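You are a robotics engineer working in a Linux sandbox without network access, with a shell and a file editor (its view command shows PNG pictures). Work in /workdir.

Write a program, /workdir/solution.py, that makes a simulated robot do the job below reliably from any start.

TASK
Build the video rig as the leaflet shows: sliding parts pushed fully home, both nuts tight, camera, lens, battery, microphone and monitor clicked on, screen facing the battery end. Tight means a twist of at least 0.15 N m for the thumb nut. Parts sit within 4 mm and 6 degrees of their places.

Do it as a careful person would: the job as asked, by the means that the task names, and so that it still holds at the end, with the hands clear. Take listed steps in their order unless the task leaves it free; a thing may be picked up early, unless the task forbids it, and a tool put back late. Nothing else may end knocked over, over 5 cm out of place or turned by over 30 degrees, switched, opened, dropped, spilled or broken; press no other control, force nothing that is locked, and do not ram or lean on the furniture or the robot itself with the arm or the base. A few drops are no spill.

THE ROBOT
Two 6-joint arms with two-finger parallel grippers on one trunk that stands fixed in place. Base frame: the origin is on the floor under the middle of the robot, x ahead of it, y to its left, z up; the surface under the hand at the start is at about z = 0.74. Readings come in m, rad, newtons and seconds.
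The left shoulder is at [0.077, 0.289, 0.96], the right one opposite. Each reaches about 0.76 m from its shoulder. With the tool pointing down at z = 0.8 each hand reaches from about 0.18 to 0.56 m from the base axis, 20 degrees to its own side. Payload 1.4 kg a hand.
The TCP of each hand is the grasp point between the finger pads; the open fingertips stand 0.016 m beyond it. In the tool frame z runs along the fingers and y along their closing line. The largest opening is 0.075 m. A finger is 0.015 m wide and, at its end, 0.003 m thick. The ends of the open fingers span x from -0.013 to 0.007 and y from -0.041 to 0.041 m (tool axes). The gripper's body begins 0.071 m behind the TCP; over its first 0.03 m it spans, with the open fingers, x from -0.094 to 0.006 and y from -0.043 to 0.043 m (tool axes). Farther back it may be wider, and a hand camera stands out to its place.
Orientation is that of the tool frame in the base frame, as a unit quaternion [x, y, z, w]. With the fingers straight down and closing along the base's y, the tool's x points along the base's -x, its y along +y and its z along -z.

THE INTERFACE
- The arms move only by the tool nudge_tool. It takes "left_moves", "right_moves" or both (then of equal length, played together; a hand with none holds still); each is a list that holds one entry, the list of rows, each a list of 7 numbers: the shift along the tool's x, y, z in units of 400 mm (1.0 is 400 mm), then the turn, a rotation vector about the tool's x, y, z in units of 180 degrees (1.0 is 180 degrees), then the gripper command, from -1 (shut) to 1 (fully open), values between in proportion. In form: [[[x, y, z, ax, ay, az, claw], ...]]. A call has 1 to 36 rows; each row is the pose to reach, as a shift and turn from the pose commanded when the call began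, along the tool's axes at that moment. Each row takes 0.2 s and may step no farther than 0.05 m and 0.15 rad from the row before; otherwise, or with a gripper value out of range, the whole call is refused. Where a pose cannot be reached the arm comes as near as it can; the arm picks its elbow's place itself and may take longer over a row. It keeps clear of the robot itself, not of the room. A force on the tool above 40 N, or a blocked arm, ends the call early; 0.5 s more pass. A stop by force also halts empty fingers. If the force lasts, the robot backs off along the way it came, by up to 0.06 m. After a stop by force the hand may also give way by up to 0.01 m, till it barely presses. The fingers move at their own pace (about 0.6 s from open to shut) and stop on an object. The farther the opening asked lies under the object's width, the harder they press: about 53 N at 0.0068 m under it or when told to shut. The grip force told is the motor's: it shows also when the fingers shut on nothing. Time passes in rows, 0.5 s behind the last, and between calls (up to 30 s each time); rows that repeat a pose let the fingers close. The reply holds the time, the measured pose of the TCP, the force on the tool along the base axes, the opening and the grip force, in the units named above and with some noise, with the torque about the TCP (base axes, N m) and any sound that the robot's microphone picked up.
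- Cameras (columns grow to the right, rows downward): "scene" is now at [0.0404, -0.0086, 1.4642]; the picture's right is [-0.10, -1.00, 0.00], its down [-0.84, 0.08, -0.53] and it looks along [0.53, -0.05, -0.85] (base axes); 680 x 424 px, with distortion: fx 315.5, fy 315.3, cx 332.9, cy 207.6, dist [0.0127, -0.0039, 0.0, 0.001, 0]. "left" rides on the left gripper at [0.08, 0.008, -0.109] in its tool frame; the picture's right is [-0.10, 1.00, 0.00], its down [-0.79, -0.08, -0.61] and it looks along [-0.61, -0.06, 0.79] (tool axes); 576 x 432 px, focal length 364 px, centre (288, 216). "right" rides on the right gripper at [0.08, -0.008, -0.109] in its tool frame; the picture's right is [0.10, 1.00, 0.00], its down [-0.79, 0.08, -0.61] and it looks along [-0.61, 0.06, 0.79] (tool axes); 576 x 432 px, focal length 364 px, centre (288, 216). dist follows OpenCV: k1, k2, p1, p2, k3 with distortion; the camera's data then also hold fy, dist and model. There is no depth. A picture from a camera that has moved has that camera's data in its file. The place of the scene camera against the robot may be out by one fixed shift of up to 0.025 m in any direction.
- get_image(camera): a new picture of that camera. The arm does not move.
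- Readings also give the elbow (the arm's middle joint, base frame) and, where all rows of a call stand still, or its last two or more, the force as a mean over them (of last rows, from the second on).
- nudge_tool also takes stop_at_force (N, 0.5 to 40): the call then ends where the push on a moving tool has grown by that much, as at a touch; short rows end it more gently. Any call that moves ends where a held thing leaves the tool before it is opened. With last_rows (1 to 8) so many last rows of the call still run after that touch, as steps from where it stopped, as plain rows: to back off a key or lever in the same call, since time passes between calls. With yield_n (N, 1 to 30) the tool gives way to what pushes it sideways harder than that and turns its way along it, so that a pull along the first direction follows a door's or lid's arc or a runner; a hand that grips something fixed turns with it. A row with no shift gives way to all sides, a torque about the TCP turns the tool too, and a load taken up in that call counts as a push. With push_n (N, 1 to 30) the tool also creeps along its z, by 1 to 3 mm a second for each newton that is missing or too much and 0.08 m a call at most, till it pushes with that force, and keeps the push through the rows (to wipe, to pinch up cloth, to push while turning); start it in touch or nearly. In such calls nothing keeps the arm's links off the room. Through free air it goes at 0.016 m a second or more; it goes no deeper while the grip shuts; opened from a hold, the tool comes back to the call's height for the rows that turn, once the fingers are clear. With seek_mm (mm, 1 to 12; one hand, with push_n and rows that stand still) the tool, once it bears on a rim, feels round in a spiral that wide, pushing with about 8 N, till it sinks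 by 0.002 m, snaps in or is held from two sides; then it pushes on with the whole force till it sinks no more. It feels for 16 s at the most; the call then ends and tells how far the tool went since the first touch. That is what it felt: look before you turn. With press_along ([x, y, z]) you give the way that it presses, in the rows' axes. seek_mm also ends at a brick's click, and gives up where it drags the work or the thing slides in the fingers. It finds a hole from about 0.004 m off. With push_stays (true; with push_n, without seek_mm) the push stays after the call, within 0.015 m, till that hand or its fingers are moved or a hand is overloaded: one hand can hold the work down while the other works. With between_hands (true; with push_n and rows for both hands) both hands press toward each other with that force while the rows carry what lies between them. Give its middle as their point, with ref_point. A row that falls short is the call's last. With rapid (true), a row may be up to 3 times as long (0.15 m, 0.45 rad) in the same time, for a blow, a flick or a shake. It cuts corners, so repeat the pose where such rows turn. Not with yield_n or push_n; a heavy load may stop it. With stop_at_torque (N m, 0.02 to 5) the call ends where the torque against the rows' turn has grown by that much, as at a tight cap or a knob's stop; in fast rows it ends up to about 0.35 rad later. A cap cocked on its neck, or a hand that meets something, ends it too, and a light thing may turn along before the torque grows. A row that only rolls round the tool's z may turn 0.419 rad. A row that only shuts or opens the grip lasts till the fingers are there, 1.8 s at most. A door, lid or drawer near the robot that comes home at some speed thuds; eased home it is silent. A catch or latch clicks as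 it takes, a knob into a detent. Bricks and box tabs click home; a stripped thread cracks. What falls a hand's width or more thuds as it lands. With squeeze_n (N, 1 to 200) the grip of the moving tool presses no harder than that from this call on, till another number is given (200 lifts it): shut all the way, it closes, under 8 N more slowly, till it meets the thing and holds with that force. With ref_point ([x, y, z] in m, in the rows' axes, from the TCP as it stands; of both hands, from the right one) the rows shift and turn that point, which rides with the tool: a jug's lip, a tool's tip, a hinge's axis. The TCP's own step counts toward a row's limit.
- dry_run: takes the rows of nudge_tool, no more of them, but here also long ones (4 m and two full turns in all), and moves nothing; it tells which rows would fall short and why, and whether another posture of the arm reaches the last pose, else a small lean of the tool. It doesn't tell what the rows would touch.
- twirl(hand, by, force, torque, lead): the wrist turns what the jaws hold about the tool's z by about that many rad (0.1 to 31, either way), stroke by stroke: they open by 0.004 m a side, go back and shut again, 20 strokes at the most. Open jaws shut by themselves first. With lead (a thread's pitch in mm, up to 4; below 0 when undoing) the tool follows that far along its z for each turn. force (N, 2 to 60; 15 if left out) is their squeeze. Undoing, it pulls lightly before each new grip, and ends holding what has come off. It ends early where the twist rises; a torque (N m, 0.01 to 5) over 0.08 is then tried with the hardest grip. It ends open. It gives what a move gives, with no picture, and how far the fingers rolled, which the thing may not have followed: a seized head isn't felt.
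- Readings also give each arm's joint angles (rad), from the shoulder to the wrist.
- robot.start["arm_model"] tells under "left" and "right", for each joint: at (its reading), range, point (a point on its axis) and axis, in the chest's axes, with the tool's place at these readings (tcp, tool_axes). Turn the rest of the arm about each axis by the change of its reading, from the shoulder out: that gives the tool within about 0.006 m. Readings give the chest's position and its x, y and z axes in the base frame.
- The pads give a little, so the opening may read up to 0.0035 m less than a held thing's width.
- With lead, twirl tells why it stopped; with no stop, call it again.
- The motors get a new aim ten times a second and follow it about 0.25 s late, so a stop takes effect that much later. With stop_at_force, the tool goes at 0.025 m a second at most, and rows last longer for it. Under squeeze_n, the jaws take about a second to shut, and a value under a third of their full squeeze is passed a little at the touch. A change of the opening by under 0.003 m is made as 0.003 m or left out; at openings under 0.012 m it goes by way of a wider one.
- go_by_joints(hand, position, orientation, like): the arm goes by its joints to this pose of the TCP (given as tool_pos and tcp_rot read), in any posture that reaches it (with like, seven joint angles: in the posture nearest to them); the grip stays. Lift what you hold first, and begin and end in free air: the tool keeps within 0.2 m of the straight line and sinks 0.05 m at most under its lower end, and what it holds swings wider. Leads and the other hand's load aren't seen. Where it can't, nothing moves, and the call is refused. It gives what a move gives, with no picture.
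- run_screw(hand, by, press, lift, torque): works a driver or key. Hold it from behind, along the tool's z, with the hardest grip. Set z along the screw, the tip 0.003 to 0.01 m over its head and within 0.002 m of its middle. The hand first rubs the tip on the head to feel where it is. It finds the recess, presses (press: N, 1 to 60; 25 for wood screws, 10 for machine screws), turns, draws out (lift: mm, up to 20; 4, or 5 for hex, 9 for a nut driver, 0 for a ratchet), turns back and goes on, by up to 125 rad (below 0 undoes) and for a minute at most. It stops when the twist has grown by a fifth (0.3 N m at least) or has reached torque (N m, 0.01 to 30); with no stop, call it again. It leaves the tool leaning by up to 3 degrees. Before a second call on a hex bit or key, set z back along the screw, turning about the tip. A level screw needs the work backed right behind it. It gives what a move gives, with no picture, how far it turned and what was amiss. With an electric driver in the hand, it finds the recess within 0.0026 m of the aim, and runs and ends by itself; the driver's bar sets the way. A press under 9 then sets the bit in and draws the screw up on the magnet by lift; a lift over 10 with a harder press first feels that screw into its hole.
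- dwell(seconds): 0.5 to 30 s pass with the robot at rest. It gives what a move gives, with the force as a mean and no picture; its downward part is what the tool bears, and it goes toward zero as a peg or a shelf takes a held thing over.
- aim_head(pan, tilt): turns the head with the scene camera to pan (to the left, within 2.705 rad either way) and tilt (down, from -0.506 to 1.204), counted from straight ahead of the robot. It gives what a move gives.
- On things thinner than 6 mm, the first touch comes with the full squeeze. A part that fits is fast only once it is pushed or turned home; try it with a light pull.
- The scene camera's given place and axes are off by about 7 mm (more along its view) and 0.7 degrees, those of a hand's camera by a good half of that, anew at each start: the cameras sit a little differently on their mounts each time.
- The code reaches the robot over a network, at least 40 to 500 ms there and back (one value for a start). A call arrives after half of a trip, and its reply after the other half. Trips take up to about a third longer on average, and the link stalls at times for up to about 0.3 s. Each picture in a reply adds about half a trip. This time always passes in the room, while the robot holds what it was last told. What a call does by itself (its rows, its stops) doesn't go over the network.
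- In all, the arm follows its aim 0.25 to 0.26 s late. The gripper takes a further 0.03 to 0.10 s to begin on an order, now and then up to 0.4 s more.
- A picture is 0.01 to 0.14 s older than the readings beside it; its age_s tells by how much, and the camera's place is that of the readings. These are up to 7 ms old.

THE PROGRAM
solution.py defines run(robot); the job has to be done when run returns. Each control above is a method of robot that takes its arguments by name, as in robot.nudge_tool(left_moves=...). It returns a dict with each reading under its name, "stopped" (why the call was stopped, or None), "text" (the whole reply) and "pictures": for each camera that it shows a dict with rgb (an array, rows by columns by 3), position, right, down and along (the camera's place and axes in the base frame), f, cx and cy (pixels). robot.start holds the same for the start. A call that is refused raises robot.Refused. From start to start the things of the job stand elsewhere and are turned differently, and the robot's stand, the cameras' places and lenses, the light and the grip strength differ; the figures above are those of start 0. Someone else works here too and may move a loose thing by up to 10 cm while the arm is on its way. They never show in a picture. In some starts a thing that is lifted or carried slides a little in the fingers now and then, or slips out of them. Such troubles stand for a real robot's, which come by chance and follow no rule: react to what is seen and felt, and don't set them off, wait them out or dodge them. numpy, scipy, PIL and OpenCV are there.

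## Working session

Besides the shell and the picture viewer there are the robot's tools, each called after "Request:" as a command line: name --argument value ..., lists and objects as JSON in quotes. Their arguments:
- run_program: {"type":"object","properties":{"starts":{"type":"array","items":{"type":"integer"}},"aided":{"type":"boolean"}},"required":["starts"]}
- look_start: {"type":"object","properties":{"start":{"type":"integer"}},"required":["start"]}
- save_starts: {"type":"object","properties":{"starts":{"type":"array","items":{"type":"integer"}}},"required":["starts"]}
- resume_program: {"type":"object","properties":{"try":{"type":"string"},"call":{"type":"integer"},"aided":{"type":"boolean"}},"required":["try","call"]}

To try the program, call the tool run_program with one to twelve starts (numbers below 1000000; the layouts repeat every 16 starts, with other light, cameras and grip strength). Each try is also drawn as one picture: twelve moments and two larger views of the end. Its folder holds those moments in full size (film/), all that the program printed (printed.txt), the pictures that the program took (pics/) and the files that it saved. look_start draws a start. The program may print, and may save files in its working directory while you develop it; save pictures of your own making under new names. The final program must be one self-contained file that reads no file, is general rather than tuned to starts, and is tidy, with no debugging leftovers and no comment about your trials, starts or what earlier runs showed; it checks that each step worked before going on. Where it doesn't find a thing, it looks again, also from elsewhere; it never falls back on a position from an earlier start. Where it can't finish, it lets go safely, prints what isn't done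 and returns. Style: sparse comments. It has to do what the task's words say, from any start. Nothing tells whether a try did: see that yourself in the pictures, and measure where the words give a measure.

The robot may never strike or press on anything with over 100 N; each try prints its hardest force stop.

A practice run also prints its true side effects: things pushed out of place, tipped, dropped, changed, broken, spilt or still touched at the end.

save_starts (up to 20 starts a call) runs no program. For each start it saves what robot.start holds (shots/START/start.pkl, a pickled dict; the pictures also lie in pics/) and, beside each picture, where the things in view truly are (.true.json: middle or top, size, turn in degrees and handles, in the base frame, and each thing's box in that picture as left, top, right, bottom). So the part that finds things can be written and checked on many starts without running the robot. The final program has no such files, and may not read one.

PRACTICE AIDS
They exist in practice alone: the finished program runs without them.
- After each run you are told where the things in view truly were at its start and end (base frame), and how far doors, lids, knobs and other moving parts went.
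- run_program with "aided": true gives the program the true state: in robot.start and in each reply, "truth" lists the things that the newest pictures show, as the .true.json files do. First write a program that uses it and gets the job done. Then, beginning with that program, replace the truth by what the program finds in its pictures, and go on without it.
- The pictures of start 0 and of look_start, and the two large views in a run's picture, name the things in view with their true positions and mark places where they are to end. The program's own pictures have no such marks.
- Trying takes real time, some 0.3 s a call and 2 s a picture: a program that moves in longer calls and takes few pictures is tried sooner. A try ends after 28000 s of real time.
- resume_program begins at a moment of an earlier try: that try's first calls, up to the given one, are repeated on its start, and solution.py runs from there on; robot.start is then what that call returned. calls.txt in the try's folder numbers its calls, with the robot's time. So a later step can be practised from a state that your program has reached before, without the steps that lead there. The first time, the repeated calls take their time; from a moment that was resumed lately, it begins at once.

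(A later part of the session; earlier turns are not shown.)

```bash
cd /workdir/dev; cat grasps.py plan.py skills.py
```

```text
from motion import *


class Grasp:
    """A tool pose in a part's frame. Those that put the part on the rig have its turn there."""

    def __init__(self, G, width, cost=0.0, spare=18, turn=None, entry=None):
        self.G, self.width, self.cost, self.turn = G, width / 1000, cost, turn
        self.opening = min((width + spare) / 1000, FULL)
        # A skewed grasp begins at another pose, and the fingers swing the part into line.
        self.skewed, self.entry = entry is not None, G if entry is None else entry


def tool_at(tip, closing, approach):
    """The tool pose with the middle between its fingertips at this point, given in mm."""
    R = np.column_stack([np.cross(closing, approach), closing, approach])
    return pose(R, (np.array(tip) - R @ (-1.5, 0, 16)) / 1000)


def fan(points, closing, width, angles, reach=0, cost=0.0, spare=18, around=None, skew=0):
    """Grasps from many sides of the closing line, with the fingertips so far past each point."""
    grasps, around = [], (-Z if abs(closing[2]) < 0.99 else -X) if around is None else around
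    for point, angle, sign in itertools.product(points, np.radians(angles), (1, -1)):
        approach = rexp(closing * angle) @ around
        G = tool_at(point + reach * approach, sign * closing, approach)
        for lean in np.radians(np.unique(pm(skew))):
            R = rexp(np.cross(closing, approach) * lean)
            entry = tool_at(point + reach * R @ approach, sign * R @ closing, R @ approach) if skew else None
            grasps.append(Grasp(G, width, cost, spare, entry=entry))
    return grasps


def final(tip, closing, width, cameras, turns=(np.eye(3),), cost=0.0, spare=14, tilts=(0,)):
    """Grasps from above with the hand's camera on one of these sides, for each turn that leaves the part the same."""
    return [Grasp(pose(turn.T) @ tool_at(tip, closing * np.sign(np.cross(closing, -Z) @ camera),
                                         rexp(closing * np.radians(tilt)) @ -Z),
                  width, cost + abs(tilt) / 80, spare, pose(turn))
            for camera in cameras for turn in turns for tilt in tilts]


def rolled(points, width, rolls, angles, reach, cost, spare=14):
    """Grasps from around a cylinder that lies along x."""
    return [g for a in np.radians(rolls) for g in fan(points, rx(a) @ Y, width, angles, reach, cost, spare, rx(a) @ -Z)]


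ROUND, STEEP, TILTS = np.arange(0, 360, 15), np.arange(-45, 46, 7.5), (0, -12, 12, -24, 24)
BOTH, TWELVE = (np.eye(3), rz(PI)), [rz(k * PI / 6) for k in range(12)]
GRASPS = {
    'rod': final((25, 0, -5.5), Y, 15, [-X], BOTH) + fan([(0, 0, -5)], Y, 15, STEEP, spare=14)
    + rolled([(-76, 0, 0), (76, 0, 0)], 15, (-30, -15, 0, 15, 30), (0,), 8, 1.5),
    'lens': final((-46, 0, -11), Y, 48.4, [-X]) + final((-32, 0, -11), Y, 48.4, [X], cost=0.2)
    + final((-46, 0, -6), Y, 48.4, [-X], [rx(a) for a in (-0.45, -0.25, 0.25, 0.45)], 0.6)
    + fan([(-35, 0, 0)], Y, 48.4, ROUND, 11) + rolled([(-35, 0, 0)], 48.4, (-21, -14, 14, 21), (0,), 6, 0.6, 11),
    'focus': final((0, 0, -8), X, 24.8, [Y, -Y], tilts=TILTS[:3])
    + fan([(0, -8, -8), (0, 18, -8)], X, 24.8, STEEP, cost=0.1)
    + fan([(0, 0, 3), (0, 22, 3)], X, 24.8, STEEP[::2], 3, 2.0, 24, skew=14),
    'matte': final((-4, 0, 81), X, 40, [Y, -Y], tilts=TILTS)
    + fan([(-4, 0, 66), (-4, -22, 72), (-4, 22, 72)], X, 40, STEEP)
    + fan([(-4, 0, 88)], X, 40, STEEP[::2], 16, 2.0, 35, skew=14)
    + fan([(-4, 0, 90)], X, 40, STEEP[::2], 16, 3.0, 35, skew=28),
    'filter': final((0, 0, 83), X, 7.2, [Y, -Y], BOTH, tilts=(*TILTS, -36, 36)) + fan([(0, 0, 83)], X, 7.2, STEEP),
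    'plate': final((0, 0, 2), Y, 44, [X, -X], tilts=TILTS)
    + fan([(0, 0, 2.5), (-20, 0, 2.5), (20, 0, 2.5)], Y, 44, STEEP, cost=0.1)
    + fan([(68, 0, 10.5)], X, 12, STEEP, cost=1.5) + fan([(-68, 0, 10.5)], X, 20, STEEP, cost=1.5),
    'battery': final((0, 0, 30), Y, 56, [X, -X], BOTH, tilts=TILTS) + final((0, 0, 35), X, 32, [Y, -Y], BOTH, 0.4)
    + fan([(0, 0, 30), (0, 0, 40)], Y, 56, ROUND, 12) + fan([(0, 0, 30)], X, 32, ROUND, 8)
    + fan([(0, 0, 30)], Z, 60, ROUND, 10, 0.2),
    'camera': final((0, 0, 35), Y, 58, [X, -X], spare=17) + fan([(0, 0, 38)], Y, 58, ROUND, 6)
    + fan([(0, 0, 35)], Z, 70, ROUND, 2, 1.0) + fan([(0, -6, 72.5), (0, 6, 72.5)], X, 55.7, STEEP * 1.5, cost=0.8),
    'mic': final((0, 0, 2), Y, 30, [X, -X], tilts=TILTS) + fan([(0, 0, 7)], X, 30, ROUND, 8, 0.2)
    + rolled([(26, 0, 36.3)], 19.8, ROUND, (-30, 0, 30), 5, 0.33)
    + rolled([(26, 0, 36.3)], 19.8, ROUND, (-30, 0, 30), 9, 0.2)
    + rolled([(-42, 0, 36.3)], 28.8, ROUND, (-34, 0, 34), 9, 1.5),
    'monitor': final((0, 0, 42), X, 16, [Y, -Y], tilts=TILTS) + fan([(0, 0, 41)], X, 16, ROUND, 2)
    + fan([(-6, 0, 5), (8, 0, 2)], Y, 30, ROUND, cost=0.3)
    + fan([(-3, -16, 41), (-3, 16, 41), (-3, -25, 41), (-3, 25, 41)], Z, 54, STEEP * 1.5, cost=0.3, spare=16),
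    'nut': [g for R in TWELVE for g in final((0, 0, 5), R @ Y, 22, [R @ X], TWELVE)]
    + [g for R in TWELVE[:6] for g in fan([(0, 0, 10)], R @ Y, 22, ROUND, 6)],
}

# Grasps with which a part that is on the rig is pushed the rest of its way. The focus unit is shoved with shut fingers.
ONWARD = {'rod': final((-5, 0, -5.5), Y, 15, [-X, X], spare=12) + final((-50, 0, -5.5), Y, 15, [-X, X], cost=0.3, spare=12),
          'focus': [Grasp(tool_at((-15.5, 0, 2), s * ry(-tilt) @ X, ry(-tilt) @ -Z), 0, tilt, 0, np.eye(4))
             for s in (1, -1) for tilt in (0.17, 0.3)] + final((-21.7, 0, -2), Y, 0, [X], cost=0.3, spare=0)}


@functools.cache
def usable(name, side):
    """The grasps in which the hand can come in and shut without touching the part elsewhere."""
    own = [(MODELS[name], np.eye(4))]

    def fits(g):
        shut, wide = (hand_shape(side, round(1000 * w)) for w in (g.width + 0.003, g.opening))
        poses = [(g.entry @ shift(z=-back), wide) for back in (0, 0.012, 0.03)] + [(g.G, shut)]
        return all(body_distance(placed(M, balls), own) > 0.0004 for M, balls in poses)

    return [g for g in GRASPS[name] if fits(g)]


class Step:
    """A part's place on the rig, the way it goes there, how far, its leading point and what takes it. In mm."""

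    def __init__(self, name, place, way, depth, lead, host, force, held=None):
        self.name, self.place, self.way, self.depth = name, shift(*np.array(place) / 1000), way, depth / 1000
        self.lead, self.host, self.force, self.held = np.array(lead) / 1000, host, force, (held or depth) / 1000
        self.caught = 0.001 if name == 'nut' else 0.004
        self.solids, self.clicks, self.mouth = at(SHAPES[name], *place), force > 20, apply(self.at(0), self.lead)

    def at(self, depth):
        return shift(*self.way * (depth - self.depth)) @ self.place


STEPS = [Step('rod', (-112.5, 30, 31.1), X, 65, (100, 0, 0), 'base', 11, 42),
         Step('rod', (-112.5, -30, 31.1), X, 65, (100, 0, 0), 'base', 11, 42),
         Step('focus', (-89.9, 0, 31.1), X, 135, (12.4, 0, 0), 'rod', 12, 115),
         Step('camera', (-32.5, 0, 46), -Z, 7.5, (0, 0, 0), 'base', 32),
         Step('lens', (-77.5, 0, 86), X, 10, (10, 0, 0), 'camera', 32),
         Step('matte', (-166.5, 0, 31.1), X, 62, (16, 0, 0), 'rod', 12),
         Step('battery', (43, 0, 46), -Z, 12, (0, 0, 0), 'base', 32),
         Step('filter', (-157.9, 0, 47.6), -Z, 79.5, (0, 0, 0), 'matte', 8),
         Step('plate', (-32.5, 0, 116), -Z, 17.5, (0, 0, 0), 'camera', 10),
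         Step('nut', (-57.5, 0, 124.7), -Z, 8.8, (0, 0, 0), 'camera', 4),
         Step('nut', (-7.5, 0, 124.7), -Z, 8.8, (0, 0, 0), 'camera', 4),
         Step('mic', (-100.5, 0, 124.7), -Z, 8.8, (0, 0, 0), 'plate', 32),
         Step('monitor', (35.5, 0, 124.7), -Z, 8.8, (0, 0, 0), 'plate', 32)]


@functools.cache
def rig_model(done, only=None, without=None):
    """The rig after so many steps as one model, or some of its parts."""
    parts = [('base', SHAPES['base'])] + [(s.name, s.solids) for s in STEPS[:done]]
    solids = [s for name, solids in parts if name != without and only in (name, None) for s in solids]
    return Model(solids) if solids else None
import collections
from scipy.spatial import cKDTree
from grasps import *

# The stances in which parts are put down, where not only upright.
STEADY = {'camera': [0, 1, 2, 3, 4], 'monitor': [0, 1, 2, 3], 'battery': [0, 1, 2, 3, 4], 'mic': [0, 1, 2],
          'nut': [0, 2]}
LIFT = 0.035
Leg = collections.namedtuple('Leg', 'cost thing arm grasp place', defaults=[None] * 3)


def outline(bodies):
    """Points that cover the bodies as seen from above."""
    points = np.vstack([apply(M, model.skin)[:, :2] for model, M in bodies] + [np.full((1, 2), 9)])
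    return np.unique(np.round(points / 0.006), axis=0) * 0.006


def built(B, steps=STEPS):
    return [(MODELS['base'], B)] + [(MODELS[s.name], B @ s.place) for s in steps]


def lanes(B, steps=STEPS):
    """The rig with the room that its sliding parts need."""
    return built(B) + [(MODELS[s.name], B @ s.at(depth)) for s in steps if s.way is X
                       for depth in np.arange(-0.015, s.depth, 0.02)]


def strain(arm, poses):
    """A cost for tool poses that grows toward the end of the arm's reach."""
    room = arm.solve(poses)[1]
    return np.where(room > 0.03, 6 * np.maximum(0.15 - room, 0), np.inf)


def fitting_cost(arm, B, step, grasps):
    """What it costs to put the part on with each grasp, for one or many poses of the base."""
    cost = np.full(B.shape[:-2] + (len(grasps),), np.inf)
    for k, g in enumerate(grasps):
        if g.turn is not None:
            poses = [shift(z=0.008) @ step.at(-0.015), step.place]
            cost[..., k] = strain(arm, B[..., None, :, :] @ (np.array(poses) @ g.turn @ g.G)).max(-1)
    return cost


class Planner(Mover):
    """Chooses grasps, and places where a part is put down to be gripped anew."""

    def placements(self, thing, keep_out):
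        """Poses in which the part could be put down, with what they cost."""
        if thing.name in ('rod', 'filter'):
            rest = self.all(thing.name + ' rest')[0]
            slots = [rest.M @ shift(*np.array(place) / 1000) for _, place in CRADLED[rest.name]]
            return [(M @ pose(R), 0.5) for M in slots for R in BOTH
                    if body_distance(skin_balls(thing.model, M), self.bodies(thing, rest)) > 0.005]
        taken = cKDTree(np.vstack([outline(self.bodies(thing)), keep_out]))
        grid = np.stack(np.meshgrid(np.arange(0.22, 0.56, 0.015), np.arange(-0.56, 0.6, 0.015)), -1).reshape(-1, 2)
        free = np.minimum(taken.query(grid)[0], self.margin(grid) - 0.01)
        reach = np.hypot(grid[:, 0] - 0.06, np.abs(grid[:, 1]) - 0.3)
        shared = np.hypot(grid[:, 0] - 0.06, np.abs(grid[:, 1]) + 0.3) < 0.48
        worth = np.minimum(free - thing.model.radius, 0.05) - 0.5 * np.maximum(np.abs(reach - 0.34) - 0.09, 0)
        worth, spots = np.where(free > 0.035, worth + 0.02 * shared, -1), []
        while len(spots) < 14 and worth.max() > -0.1:
            spots.append(grid[worth.argmax()])
            worth[np.linalg.norm(grid - spots[-1], axis=1) < 0.06] = -1
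        found = []
        for k, yaw in itertools.product(STEADY.get(thing.name, [0]), np.arange(16) * PI / 8):
            S = STANCES[thing.name][k]
            shape = thin(outline([(thing.model, pose(rz(yaw)) @ S)])[:-1], 60)
            points = np.reshape(spots, (-1, 1, 2)) + shape
            room = np.minimum(taken.query(points)[0], self.margin(points)).min(1, initial=1)
            found += [(on_table(*p, yaw) @ S, 8 * max(0.05 - r, 0)) for p, r in zip(spots, room) if r > 0.018]
        return found

    def in_the_way(self, arm, thing, T, opening):
        """The things that keep the open hand from this pose, or None if the arm does not get there at all."""
        poses = np.array([T, T @ shift(z=-0.02), T @ shift(z=-0.045), shift(z=LIFT) @ T])
        qs, room = arm.solve(poses)
        if room.min() < 0 or min(self.clearance(arm, q, [], opening, table=False) for q in qs) < 0.002:
            return None
        balls = np.vstack([placed(P, hand_shape(arm.side, round(1000 * opening))) for P in poses])
        return [t for t in self.things if t is not thing and t.carrier and body_distance(balls, [(t.model, t.M)]) < (
            -0.0005 if t.name == thing.name + ' rest' else 0.004)]

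    def plan(self, thing, step, keep_out, waiting=()):
        """The first leg of a part's cheapest way onto the rig. If other things wait for it, it is only put aside."""
        B = self.site
        options = [(arm, g) for arm in self.arms for g in usable(thing.name, arm.side)]
        places, putting = (np.array(a) for a in zip((thing.M, np.inf), *self.placements(thing, keep_out)))
        gripping, fitting = [], []
        for arm in self.arms:
            grasps = usable(thing.name, arm.side)
            T, cost = places[:, None] @ np.array([g.G for g in grasps]), np.array([g.cost for g in grasps])
            T[0] = thing.M @ np.array([g.entry for g in grasps])
            low = np.zeros(T.shape[:2])
            for k, g in enumerate(grasps):
                balls = hand_shape(arm.side, round(1000 * g.opening))
                rows, index = np.unique(T[:, k, 2].round(5), axis=0, return_inverse=True)
                low[:, k] = ((rows[:, :3] @ balls[:, :3].T - balls[:, 3] * 1.4).min(1) + rows[:, 3])[index]
            ok = (low > TABLE + 0.0012) & (T[..., 2, 2] < -0.2)
            c = np.full(ok.shape, np.inf)
            c[ok] = np.maximum(strain(arm, T[ok]), strain(arm, shift(z=LIFT) @ T[ok])) + 0.8 * (1 + T[ok][:, 2, 2])
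            gripping.append(c + cost / 2)
            fitting.append(fitting_cost(arm, B, step, grasps) + cost / 2)
        gripping, fitting = np.hstack(gripping), np.hstack(fitting)
        gripping[0] += [1.5 * thing.failed.count((arm.side, g.G.tobytes())) for arm, g in options]
        square = np.array([np.inf if g.skewed else 0 for _, g in options])
        rig, checked = built(B, STEPS[:STEPS.index(step)]), {}
        while True:
            to_go, legs = fitting, []
            for _ in range(4):
                onward = gripping + square + to_go
                through = gripping + (1 + putting + onward.min(1))[:, None]
                legs.append((through.min(0), through.argmin(0), onward.argmin(1)))
                to_go = np.minimum(fitting, legs[-1][0])
            total = gripping[0] + (legs[-1][0] if waiting else to_go)
            k = total.argmin()
            if not np.isfinite(total[k]):
                return Leg(np.inf, thing)
            path = [(0, k)]
            for cost, place, pick in legs[::-1]:
                if cost[k] < fitting[k] or waiting and len(path) == 1:
                    path += [(place[k], k), (place[k], pick[place[k]])]
                    k = path[-1][1]
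            for p, k in [leg for leg in path + [(-1, k)] if leg not in checked]:
                arm, g = options[k]
                checked[p, k] = []
                if p < 0:
                    q = arm.solve(B @ step.at(step.held) @ g.turn @ g.G)[0]
                    if self.clearance(arm, q, rig, g.width + 0.006) < 0.0005:
                        fitting[k] = np.inf
                        break
                    continue
                checked[p, k] = found = self.in_the_way(arm, thing, places[p] @ (g.G if p else g.entry), g.opening)
                if found != []:
                    loose = found and p == 0 and all(t.portable and t not in waiting for t in found)
                    gripping[p, k] += 4 * len(found) if loose else np.inf
                    break
            else:
                self.path = [(p, *options[k], places[p]) for p, k in path]
                (arm, g), found = options[path[0][1]], checked[path[0]]
                if not found:
                    return Leg(total.min(), thing, arm, g, places[path[1][0]] if len(path) > 1 else None)
                hand = placed(thing.M @ g.entry, hand_shape(arm.side, round(1000 * g.opening)))[:, :2]
                leg = self.put_aside(found[0], np.vstack([keep_out, hand]), (*waiting, thing))
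                if leg.arm:
                    return leg._replace(cost=total.min())
                gripping[path[0]] = np.inf

    def put_aside(self, thing, keep_out, waiting):
        return self.plan(thing, next(s for s in STEPS if s.name == thing.name), keep_out, waiting)
import contextlib
from plan import *

WEIGHT = collections.defaultdict(float, rod=1.5, focus=1.5, camera=6.0, lens=2.0, battery=2.0)


class Handler(Planner):
    """Picks things up and puts them down."""

    def away(self, arm, T, way, load=None):
        """A tool pose moved along the way until the hand and its load are clear of everything."""
        bodies, best = self.bodies(arm.held), shift(*0.03 * way) @ T
        for distance in (0.035, 0.045, 0.06, 0.075, 0.09, 0.11):
            q, room = arm.solve(shift(*distance * way) @ T)
            if room < 0:
                break
            best = shift(*distance * way) @ T
            if min(self.clearance(arm, q, bodies, opening, load) for opening in (None, 0.004)) > 0.011:
                break
        return best

    def inspect(self, arm, thing):
        """Where a lying thing is as this hand sees it."""
        match = self.match(arm.view(), thing, 0.005, 0.08)
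        if match.quality < 0.45:
            match = max(match, self.match(match.view, thing, 0.012, 0.2), key=lambda m: m.quality)
        dbg('  see', thing.name, f'{match.quality:.2f} {match.shown:.2f}', twist_between(thing.M, match.place) * 1000, [round(float(preference(match.view, thing.model, match.M, turned(thing.model, match.M, R), self.bodies(thing, view=match.view))), 3) for R in TWINS.get(thing.name, [])]); match.quality < 0.5 and shot(match.view, [(thing.model, match.M)] + self.bodies(thing, view=match.view))
        if match.quality < 0.3 or match.shown < 0.2:
            raise Missing(thing)
        R = self.best_twin(thing, [match], 0.02)
        if R is not None:
            self.lay(thing, turned(thing.model, match.place, R))
            raise Trouble(f'the {thing.name} lies the other way round')
        if gap(match.place, thing.M)[0] > 0.008:
            self.lay(thing, match.place)
        thing.carrier.add(match)
        adjust(self.arms, self.spots)
        for other in self.things:
            if other.lying and self.gone(other, [match.view]):
                raise Missing(other)
        return match.place

    def check_hold(self, arm, view):
        """Measures how the held thing sits in the fingers. Only a clearly different and better fit counts as a slip."""
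        thing, A, others = arm.held, adjoint(inv(arm.seat)), self.bodies(arm.held, view=view)
        tight, *loose = (Match(view, thing.model, inv(arm.mount) @ arm.seat,
                               A @ np.diag(np.array([slide, 0.6, slide, 8, turn, 8]) / 1000) ** 2 @ A.T, others)
                         for slide, turn in ((1, 12), (3, 70), (7, 250)))
        best = max(loose, key=lambda m: m.score * m.colours)
        dbg('  hold', thing.name, *(f'{m.score:.2f}/{m.colours:.2f}' for m in (tight, *loose)), tight.n, twist_between(inv(arm.seat), inv(arm.mount @ tight.M)) * 1000); tight.score < 0.5 and shot(view, [(thing.model, tight.M)])
        thing.offset = arm.mount @ tight.M
        if best.score * best.colours > tight.score * tight.colours + 0.05:
            if np.percentile(np.abs(best.edges.offsets(tight.M)[0] - best.edges.offsets(best.M)[0]), 95) > 2.5:
                dbg('  SLIP', twist_between(inv(arm.seat), inv(arm.mount @ best.M)) * 1000); shot(view, [(thing.model, best.M)])
                thing.offset = arm.seat = arm.mount @ best.M

    def pick(self, arm, thing, grasp):
        arm.opening, arm.grasp, T = grasp.opening, grasp, thing.M @ grasp.entry
        back = inv(T) @ self.away(arm, T, -T[:3, 2])
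        self.travel(arm, T @ back, True)
        for _ in range(3):
            T = self.inspect(arm, thing) @ grasp.entry
            distance, angle = gap(arm.tool, T @ back)
            arm.slide(T @ back, shake=distance > 0.006 or angle > 0.06)
            if distance < 0.006 and angle < 0.06:
                break
        arm.settle(T)
        off = (inv(T) @ arm.tool)[:3, 3]
        arm.grip(0)
        dbg('  grip', thing.name, round(arm.width * 1000, 1), grasp.width * 1000, off * 1000)
        if not -0.005 < arm.width - grasp.width < 0.003:
            arm.grip(grasp.opening)
            arm.slide(T @ back)
            raise Trouble(f'the grip on the {thing.name} failed')
        arm.held, arm.origin, arm.seat = thing, thing.M, inv(grasp.G @ shift(off[0], 0, off[2]))
        thing.ride(arm, arm.seat)
        arm.load = WEIGHT[thing.name], apply(thing.offset, thing.model.centre)
        up = self.away(arm, T, Z, skin_balls(thing.model, thing.offset))
        arm.slide(up, 0.01, True)
        J = jacobian(arm.side, arm.q, thing.centre)[2]; dbg('  weight', round(WEIGHT[thing.name] + J[1:3] @ (STIFFNESS * (arm.solve(up)[0] - arm.q))[1:3] / (J[1:3] @ J[1:3]), 1))
        arm.glance = arm.view()
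        self.check_hold(arm, arm.glance)

    def let_go(self, arm, opening):
        arm.held = arm.load = None
        with contextlib.suppress(Trouble):
            arm.lean(arm.tool, 0 * Z, 0 * Z, 3)
        arm.grip(opening)

    def put_down(self, arm, M):
        thing = arm.held
        self.travel(arm, self.away(arm, M @ inv(thing.offset), Z, skin_balls(thing.model, thing.offset)), True)
        self.check_hold(arm, arm.view())
        T = M @ inv(thing.offset)
        arm.slide(shift(z=(arm.goal - T)[2, 3]) @ T)
        arm.slide(shift(z=0.003) @ T, 0.01, True)
        arm.lean(T, -(3 + WEIGHT[thing.name]) * Z, apply(thing.offset, thing.model.centre), 4, 0.5)
        dbg('  down', twist_between(M, thing.M) * 1000)
        self.lay(thing, thing.M)
        self.let_go(arm, arm.grasp.opening)
        arm.slide(self.away(arm, arm.tool, -T[:3, 2]), 0.01)
        self.inspect(arm, thing)

    def set_free(self, arm, keep_out):
        """After a trouble: gets the hand into free air, and puts down what it still holds."""
        thing = arm.held
        if thing:
            arm.send([arm.aim] * 3)
            if arm.width < max(arm.grasp.width - 0.008, 0.003):
                dbg('  LOST', thing.name, thing.centre * 1000)
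                self.lay(thing, thing.M)
                arm.held, arm.load, thing.astray = None, None, True
        load = skin_balls(thing.model, thing.offset) if arm.held else None
        arm.goal = arm.tool
        with contextlib.suppress(Trouble):
            arm.slide(self.away(arm, arm.tool, Z if arm.held else unit(Z - arm.tool[:3, 2]), load), 0.01)
        if arm.held:
            places = [(arm.origin, 0)] + self.placements(thing, keep_out)
            costs = strain(arm, np.array([M for M, _ in places]) @ inv(thing.offset)) + [cost for _, cost in places]
            for k in np.argsort(costs)[:np.isfinite(costs).sum()]:
                T = places[k][0] @ inv(thing.offset)
                low = table_distance(placed(T, hand_shape(arm.side, round(1000 * arm.grasp.opening))))
                if low > -0.002 and self.in_the_way(arm, thing, T, arm.grasp.opening) == []:
                    return self.put_down(arm, places[k][0])
            self.put_down(arm, arm.origin)
```

```bash
cd /workdir/dev; cat build.py job.py harness.py; cat ../solution.py; cat p.sh
```

```text
from skills import *

FLEX = 0.0003
# Shifts of the aim across the way, and how wide the part is stirred there.
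PECKS = np.array([(0, 0, 4), (0, 0, 8), (0, 4, 8), (0, -4, 8), (0, 0, 8), (4, 0, 8), (-4, 0, 8)]) / 1000


class Fitter(Handler):
    """Puts a held part on the rig."""

    @property
    def base(self):
        return self.all('base')[0]

    def loose(self, view):
        return self.bodies(*(t for t in self.things if self.base in (t, t.carrier)), view=view)

    def vantage(self, arm, step, T):
        """A tool pose near T from which the rig shows well past the hand and its load."""
        model, thing = rig_model(STEPS.index(step)), arm.held
        held, A = [(thing.model, inv(arm.mount) @ thing.offset)], adjoint(shift(*-step.mouth))
        load, found = skin_balls(thing.model, thing.offset), []
        for move in itertools.product((-0.12, -0.06, 0, 0.06, 0.12), (-0.1, -0.05, 0, 0.05, 0.1), (0.01, 0.05)):
            q, room = arm.solve(shift(*move) @ T)
            if room > 0.02 and self.clearance(arm, q, self.bodies(thing), load=load) > 0.012:
                M = inv(arm.at(q) @ arm.mount) @ self.base.M
                e = Edges(arm.glance, model, M, held, 2, 300)
                if e.n >= 8:
                    J = e.offsets(M)[1] / np.sqrt(1 + 0.4 * np.bincount(e.group)[e.group, None])
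                    cov = A @ np.linalg.inv(J.T @ J + np.linalg.inv(spread(0.003, 0.02))) @ A.T
                    found.append((np.diag(cov) @ [1, 1, 1, 0.01, 0.01, 0.01] + 5e-5 * np.dot(move, move), move))
        dbg('  vantage', [(round(np.sqrt(c) * 1000, 2), m) for c, m in sorted(found)[:2]], [round(np.sqrt(c) * 1000, 2) for c, m in found if m[:2] == (0, 0)])
        return shift(*min(found, default=(0, 0.01 * Z))[1]) @ T

    def see_rig(self, view, step):
        """The rig's pose in this view."""
        model, M = rig_model(STEPS.index(step)), inv(view.pose) @ self.base.M
        match = Match(view, model, M, doubt(view, model, M, 0.004, 0.03), self.loose(view))
        dbg('  rig', f'{match.score:.2f} {match.colours:.2f}', match.n, twist_between(M, match.M) * 1000); shot(view, [(model, match.M)] + self.loose(view))
        if match.score < 0.25 or match.colours < 0.5:
            raise Missing(self.base)
        self.lay(self.base, match.place)
        self.base.carrier.add(match)
        adjust(self.arms, self.spots)
        return match.place

    def see_host(self, view, step, B):
        """The rig's pose as the part that takes the new one shows it, given that it is close to B."""
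        host, rest = rig_model(STEPS.index(step), step.host), rig_model(STEPS.index(step), None, step.host)
        M, A = inv(view.pose) @ B, adjoint(shift(*step.mouth))
        others = [(rest, M)] * bool(rest) + self.loose(view)
        fit = Fit(view, host, M, A @ spread(0.001, 0.004) @ A.T, others)
        dbg('  host', f'{fit.score:.2f}', fit.n, twist_between(M @ shift(*step.mouth), fit.M @ shift(*step.mouth)) * 1000); shot(view, [(host, fit.M)] + others)
        return view.pose @ fit.M

    def offset(self, thing, step, B):
        """Where the part's leading point is, counted from the mouth of its seat in the rig's axes."""
        return apply(inv(B) @ thing.M, step.lead) - step.mouth

    def poise(self, arm, step, B, aside=np.zeros(3), within=0.0007):
        offset = arm.held.offset
        arm.settle(B @ shift(*aside) @ step.at(-0.005) @ inv(offset), within, 3, apply(offset, step.lead))

    def push(self, arm, thing, step, B, depth, force, aside=np.zeros(3), rows=4, wiggle=0.5, stir=0.0):
        """Aims the part at a depth with a force on top, stirs it so wide, and tells how deep it is then."""
        M, lead = B @ shift(*aside) @ step.at(depth) @ shift(*step.lead), thing.offset @ shift(*step.lead)
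        axes, spiral = np.array([Y, np.cross(step.way, Y), step.way]), []
        for k, r in enumerate(stir * np.sqrt(np.linspace(0, 1, int(stir / 0.0003)))):
            rock = r * np.array([2.5 * np.sin(1.7 * k), 2.5 * np.cos(1.7 * k), 5 * np.sin(1.25 * k)]) @ axes
            spiral.append(M @ pose(rexp(rock), r * np.array([np.cos(2400 * r), np.sin(2400 * r), 0]) @ axes) @ inv(lead))
        arm.lean(M @ inv(lead), force * B[:3, :3] @ step.way, lead[:3, 3], rows, wiggle, spiral)
        off = self.offset(thing, step, B)
        dbg('  push', round(depth * 1000, 1), force, off * 1000, rlog((inv(B) @ thing.M)[:3, :3]) * 1000, arm.force @ B[:3, :3])
        return off @ step.way - FLEX * force

    def peck(self, arm, step, B, aside, stir):
        """Brings the part up to the mouth of its seat, pushes lightly, and tells how deep it gets."""
        arm.slide(B @ shift(*aside) @ step.at(0.002) @ inv(arm.held.offset), shake=True)
        if stir:
            self.push(arm, arm.held, step, B, 0.002, 2, aside, 3, stir=stir)
        return self.push(arm, arm.held, step, B, 0.005, 3, aside, 6)

    def enter(self, arm, step, anchor):
        thing = arm.held
        sight = unit(step.mouth - (step.at(0) @ inv(thing.offset) @ arm.mount)[:3, 3])
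        hand = placed(step.at(0) @ inv(thing.offset), hand_shape(arm.side, round(1000 * arm.width)))
        side = max(pm(unit(np.cross(step.way, sight))),
                   key=lambda s: body_distance(hand, [(rig_model(STEPS.index(step)), shift(*-0.007 * s))]))
        for attempt, (u, v, stir) in enumerate(PECKS):
            if attempt % 4 == 0:
                self.poise(arm, step, anchor, 0.007 * side, 0.002)
                view = arm.view()
                self.check_hold(arm, view)
                B = self.see_host(view, step, anchor)
                # A touch on the rim tells how far the picture misjudges the distance.
                likely = 3 * sight * (sight @ step.way) + step.way
                B = B @ shift(*likely * self.peck(arm, step, B, 0.007 * side, 0) / (likely @ step.way))
                self.push(arm, thing, step, B, -0.005, 0, 0.007 * side, 3, 0)
            aside = u * side + v * np.cross(step.way, side)
            self.poise(arm, step, B, aside)
            depth = self.peck(arm, step, B, aside, stir)
            if 0.0008 < depth < step.caught:
                depth = self.push(arm, thing, step, B, 0.005, 6, rows=2, stir=0.004)
            if depth > step.caught:
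                return B
            self.push(arm, thing, step, B, -0.005, 0, aside, 3, 0)
        raise Trouble(f'the {step.name} does not go on')

    def drive(self, arm, thing, step, B, depth):
        """Slides the part on to this depth, harder where it lags."""
        reached, force = self.offset(thing, step, B) @ step.way, 2
        while reached < depth - 0.002 and force <= min(step.force, 12):
            aim = min(reached + 0.02, depth)
            before, reached = reached, self.push(arm, thing, step, B, aim, force, rows=int((aim - reached) / 0.003) + 2)
            force += 2 * (reached < max(aim - 0.008, before + 0.003))
        return reached > depth - 0.004

    def bring(self, arm, step):
        thing = arm.held
        thing.offset, arm.seat, arm.origin = (M @ inv(arm.grasp.turn) for M in (thing.offset, arm.seat, arm.origin))
        self.travel(arm, self.vantage(arm, step, self.base.M @ step.at(-0.012) @ inv(thing.offset)), True)
        view = arm.view()
        self.check_hold(arm, view)
        B = self.see_host(view, step, self.see_rig(view, step))
        self.travel(arm, B @ step.at(-0.012) @ inv(thing.offset))
        return B
from build import *


class Builder(Fitter):
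    """Takes the leaflet's steps."""

    def release(self, arm, thing, step, B, opening):
        depth = min(self.offset(thing, step, B) @ step.way, step.depth)
        with contextlib.suppress(Trouble):
            self.push(arm, thing, step, B, depth - 0.008 * (not opening), 0)
        thing.ride(self.base, step.at(depth))
        self.let_go(arm, opening)
        arm.slide(self.away(arm, arm.tool, -arm.tool[:3, 2]), 0.01)

    def see_fitted(self, arm, thing, step):
        """Measures how deep a part sits on the rig. Returns that and the rig's pose as this hand sees it."""
        view, model = arm.view(), rig_model(STEPS.index(step))
        M, others = inv(view.pose) @ self.base.M, self.loose(view)
        rig = Fit(view, model, M, doubt(view, model, M, 0.003, 0.02), [(thing.model, M @ thing.offset)] + others)
        A, way = adjoint(inv(thing.offset)), 0.006 * np.r_[step.way, 0, 0, 0]
        cov = A @ rig.cov @ A.T + spread(0.0004, 0.008) + np.outer(way, way)
        part = Match(view, thing.model, rig.M @ thing.offset, cov, [(model, rig.M)] + others)
        twist = twist_between(rig.M @ thing.offset, part.M)
        depth = self.offset(thing, step, self.base.M) @ step.way + 0.006 * way @ np.linalg.solve(cov, twist)
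        dbg('  fitted', f'{rig.score:.2f}', rig.n, f'{part.score:.2f} {part.colours:.2f} {part.shown:.2f} depth {depth * 1000:.1f} of {step.depth * 1000}', twist * 1000); shot(view, [(model, rig.M), (thing.model, part.M)])
        if part.score * part.colours < 0.3:
            self.lay(thing, thing.M)
            raise Missing(thing)
        thing.ride(self.base, step.at(min(depth, step.depth)))
        return depth, part.place @ inv(thing.offset)

    def snap(self, arm, step, B):
        for force in (6, 10, 14, 18, 22, 26, 30):
            self.push(arm, arm.held, step, B, step.depth, force, rows=3, wiggle=0.3)

    def screw(self, arm, step, B):
        thing = arm.held
        self.push(arm, thing, step, B, 0.002, 1)
        for _ in range(4):
            arm.note(self.robot.twirl(hand=arm.side, by=31, force=15, torque=0.3, lead=1.0))
            arm.lose_step()
            dbg('  twirl', self.offset(thing, step, B) * 1000, arm.width, arm.q, arm.reply['stopped'], [l for l in arm.reply['text'].split('\n') if not l.startswith(('left_', 'right_', 'chest', 'head'))], [k for k in arm.reply if not k.startswith(('left_', 'right_'))])
            if arm.reply['stopped']:
                break

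    def push_on(self, thing, step):
        """Pushes a part that is on the rig the rest of its way."""
        B, rig = self.base.M, [(rig_model(STEPS.index(step)), self.base.M)]
        options = []
        for arm, g in itertools.product(self.arms, ONWARD.get(step.name) or GRASPS[step.name]):
            if g.turn is not None:
                T = np.array([shift(z=LIFT) @ thing.M, thing.M, B @ step.place]) @ g.turn @ g.G
                cost = g.cost + strain(arm, T).max() + 0.1 * np.abs(arm.solve(T[0])[0] - arm.q).sum()
                if np.isfinite(cost) and self.clearance(arm, arm.solve(T[2])[0], rig, g.width + 0.006) > 0.0005:
                    options.append((cost, arm, g))
        if not options:
            raise Trouble(f'the {step.name} is out of reach')
        _, arm, g = min(options, key=lambda o: o[0])
        G = shift(*-0.008 * step.way * (not g.width)) @ g.turn @ g.G
        arm.opening = g.opening
        self.travel(arm, self.away(arm, thing.M @ G, -(thing.M @ G)[:3, 2]), True)
        depth, B = self.see_fitted(arm, thing, step)
        arm.settle(B @ thing.offset @ G)
        arm.grip(0)
        thing.ride(arm, inv(arm.tool) @ B @ thing.offset if g.width else inv(g.G))
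        self.drive(arm, thing, step, B, step.depth)
        self.push(arm, thing, step, B, step.depth, step.force)
        self.release(arm, thing, step, B, g.opening)
        return arm

    def fit(self, arm, step):
        thing = arm.held
        B = self.enter(arm, step, self.bring(arm, step))
        try:
            if step.name == 'nut':
                return self.screw(arm, step, B)
            self.drive(arm, thing, step, B, step.held)
            if step.clicks:
                self.snap(arm, step, B)
            elif step.held == step.depth:
                self.push(arm, thing, step, B, step.depth, step.force)
        finally:
            self.release(arm, thing, step, B, arm.grasp.opening)

    def advance(self, step, keep_out):
        """Does what comes next for this step, and tells whether the step is done then."""
        for thing in self.things:
            if thing.astray:
                self.search(thing)
        thing = next((t for t in self.all(step.name) if t.carrier is self.base and t not in self.done), None)
        if thing:
            arm = self.push_on(thing, step)
        else:
            leg = min((self.plan(t, step, keep_out) for t in self.all(step.name) if t.lying), key=lambda l: l.cost)
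            arm, thing = leg.arm, leg.thing
            if not arm:
                thing.astray = True
                raise Trouble(f'there is no way to take the {thing.name}')
            dbg(step.name, thing.name, arm.side, round(leg.cost, 1), leg.place is not None and leg.place[:3, 3] * 1000)
            thing.failed.append((arm.side, leg.grasp.G.tobytes()))
            self.pick(arm, thing, leg.grasp)
            self.fit(arm, step) if leg.place is None else self.put_down(arm, leg.place)
            thing.failed.pop()
            if leg.place is not None or step.held < step.depth:
                return False
        if self.see_fitted(arm, thing, step)[0] < step.depth - 0.003:
            raise Trouble(f'the {step.name} is not home')
        thing.ride(self.base, step.place)
        self.done.append(thing)
        return True

    def take_step(self, step):
        keep_out, troubles = outline(lanes(self.site, STEPS[STEPS.index(step):])), []
        for _ in range(24):
            try:
                for arm in self.arms:
                    if troubles and troubles[-1] and not arm.parked:
                        self.set_free(arm, keep_out)
                if self.advance(step, keep_out):
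                    return
                troubles.append(None)
            except Trouble as trouble:
                dbg('TROUBLE', trouble)
                troubles.append(trouble)
                if sum(map(bool, troubles)) > 3:
                    raise
        raise Trouble(f'the {step.name} takes too many tries')
import sys,os,pickle,time,glob,traceback; sys.path.insert(0,'/workdir/dev')
import numpy as np
np.set_printoptions(precision=1,suppress=True,linewidth=170)
class Proxy:
    def __init__(s,robot,n=0): s.r,s.start,s.n,s.truth,s.log=robot,robot.start,n,[],[]
    def __getattr__(s,k):
        f=getattr(s.r,k)
        def g(**kw):
            r=f(**kw); s.n+=1
            if r.get('truth'): s.truth=r['truth']
            return r
        return g
def save(w,tag):
    r=w.robot; keep=[(a.robot,a.blocks,a.reply) for a in w.arms]; w.robot=None
    for a in w.arms: a.robot,a.blocks,a.reply=None,{},None
    import copyreg,vision
    names={id(m):k for k,m in vision.MODELS.items()}
    class P(pickle.Pickler):
        def persistent_id(s,o): return names.get(id(o)) if isinstance(o,vision.Model) else None
    P(open(f'ck_{tag}.pkl','wb')).dump((w.__dict__,r.n)); sys.modules['kin'].dbg(f'[ck {tag} call {r.n}]')
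    w.robot=r
    for a,k in zip(w.arms,keep): a.robot,a.blocks,a.reply=k
def load(cls,robot,path):
    import vision
    class U(pickle.Unpickler):
        def persistent_load(s,k): return vision.MODELS[k]
    d,n=U(open(glob.glob(path)[0],'rb')).load(); w=cls.__new__(cls); w.__dict__=d; w.robot=robot and Proxy(robot,n)
    for a in w.arms: a.robot=w.robot
    return w
def overlays():
    import kin,data,cv2
    n=[0]
    def f(view,bodies):
        bodies=[b for b in bodies if np.linalg.norm(b[1][:3,3])<0.4]
        cv2.imwrite(f'ov{n[0]:03d}.jpg',data.draw(view,bodies)[::-1,::-1]); kin.dbg(f'    [ov{n[0]}]'); n[0]+=1
    kin.SHOTS.append(f)
def picview(w,path,width=0.0):
    import json,cv2,data,explore,kin,arm as A
    side='left' if 'left' in os.path.basename(path) else 'right'
    p=json.load(open(path[:-3]+'json')); p['rgb']=cv2.imread(path)[...,::-1]
    return A.HandView(w.arms[side=='right'],p,kin.ik_all(side,data.campose(p)@kin.inv(explore.CAM[side])),width)
def begin(cls,robot):
    import kin,cv2; cv2.setNumThreads(1); kin.LOG.append(open('log.txt','w')); overlays()
    return cls(Proxy(robot)),int(os.getcwd().split('start')[-1])
import sys; sys.path.insert(0,'/workdir/dev')
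from harness import *
from job import *
def run(robot):
    w,s=begin(Builder,robot)
    want={14:'camera lens battery',6:'camera lens battery',1:'camera plate nut',9:'camera plate nut',10:'camera plate mic monitor',7:'camera plate mic monitor',5:'rod matte filter'}[s].split()
    STEPS[:]=[k for k in STEPS if k.name in want]
    w.survey(); w.site=w.base.M; w.done=[]; save(w,'survey')
    t=time.time()
    for step in STEPS:
        try: w.take_step(step)
        except Trouble as e:
            print('FAILED',step.name,e)
            if step.name in('camera','plate','rod'): return
        dbg('DONE',step.name,w.robot.n,round(time.time()-t)); save(w,step.name)
#!/bin/bash
# p.sh run-prefix [grep -v pattern]
grep -vE "${2:-push|host|vantage|\[ov}" /workdir/runs/$1*/log.txt | cut -c1-${W:-130}
```

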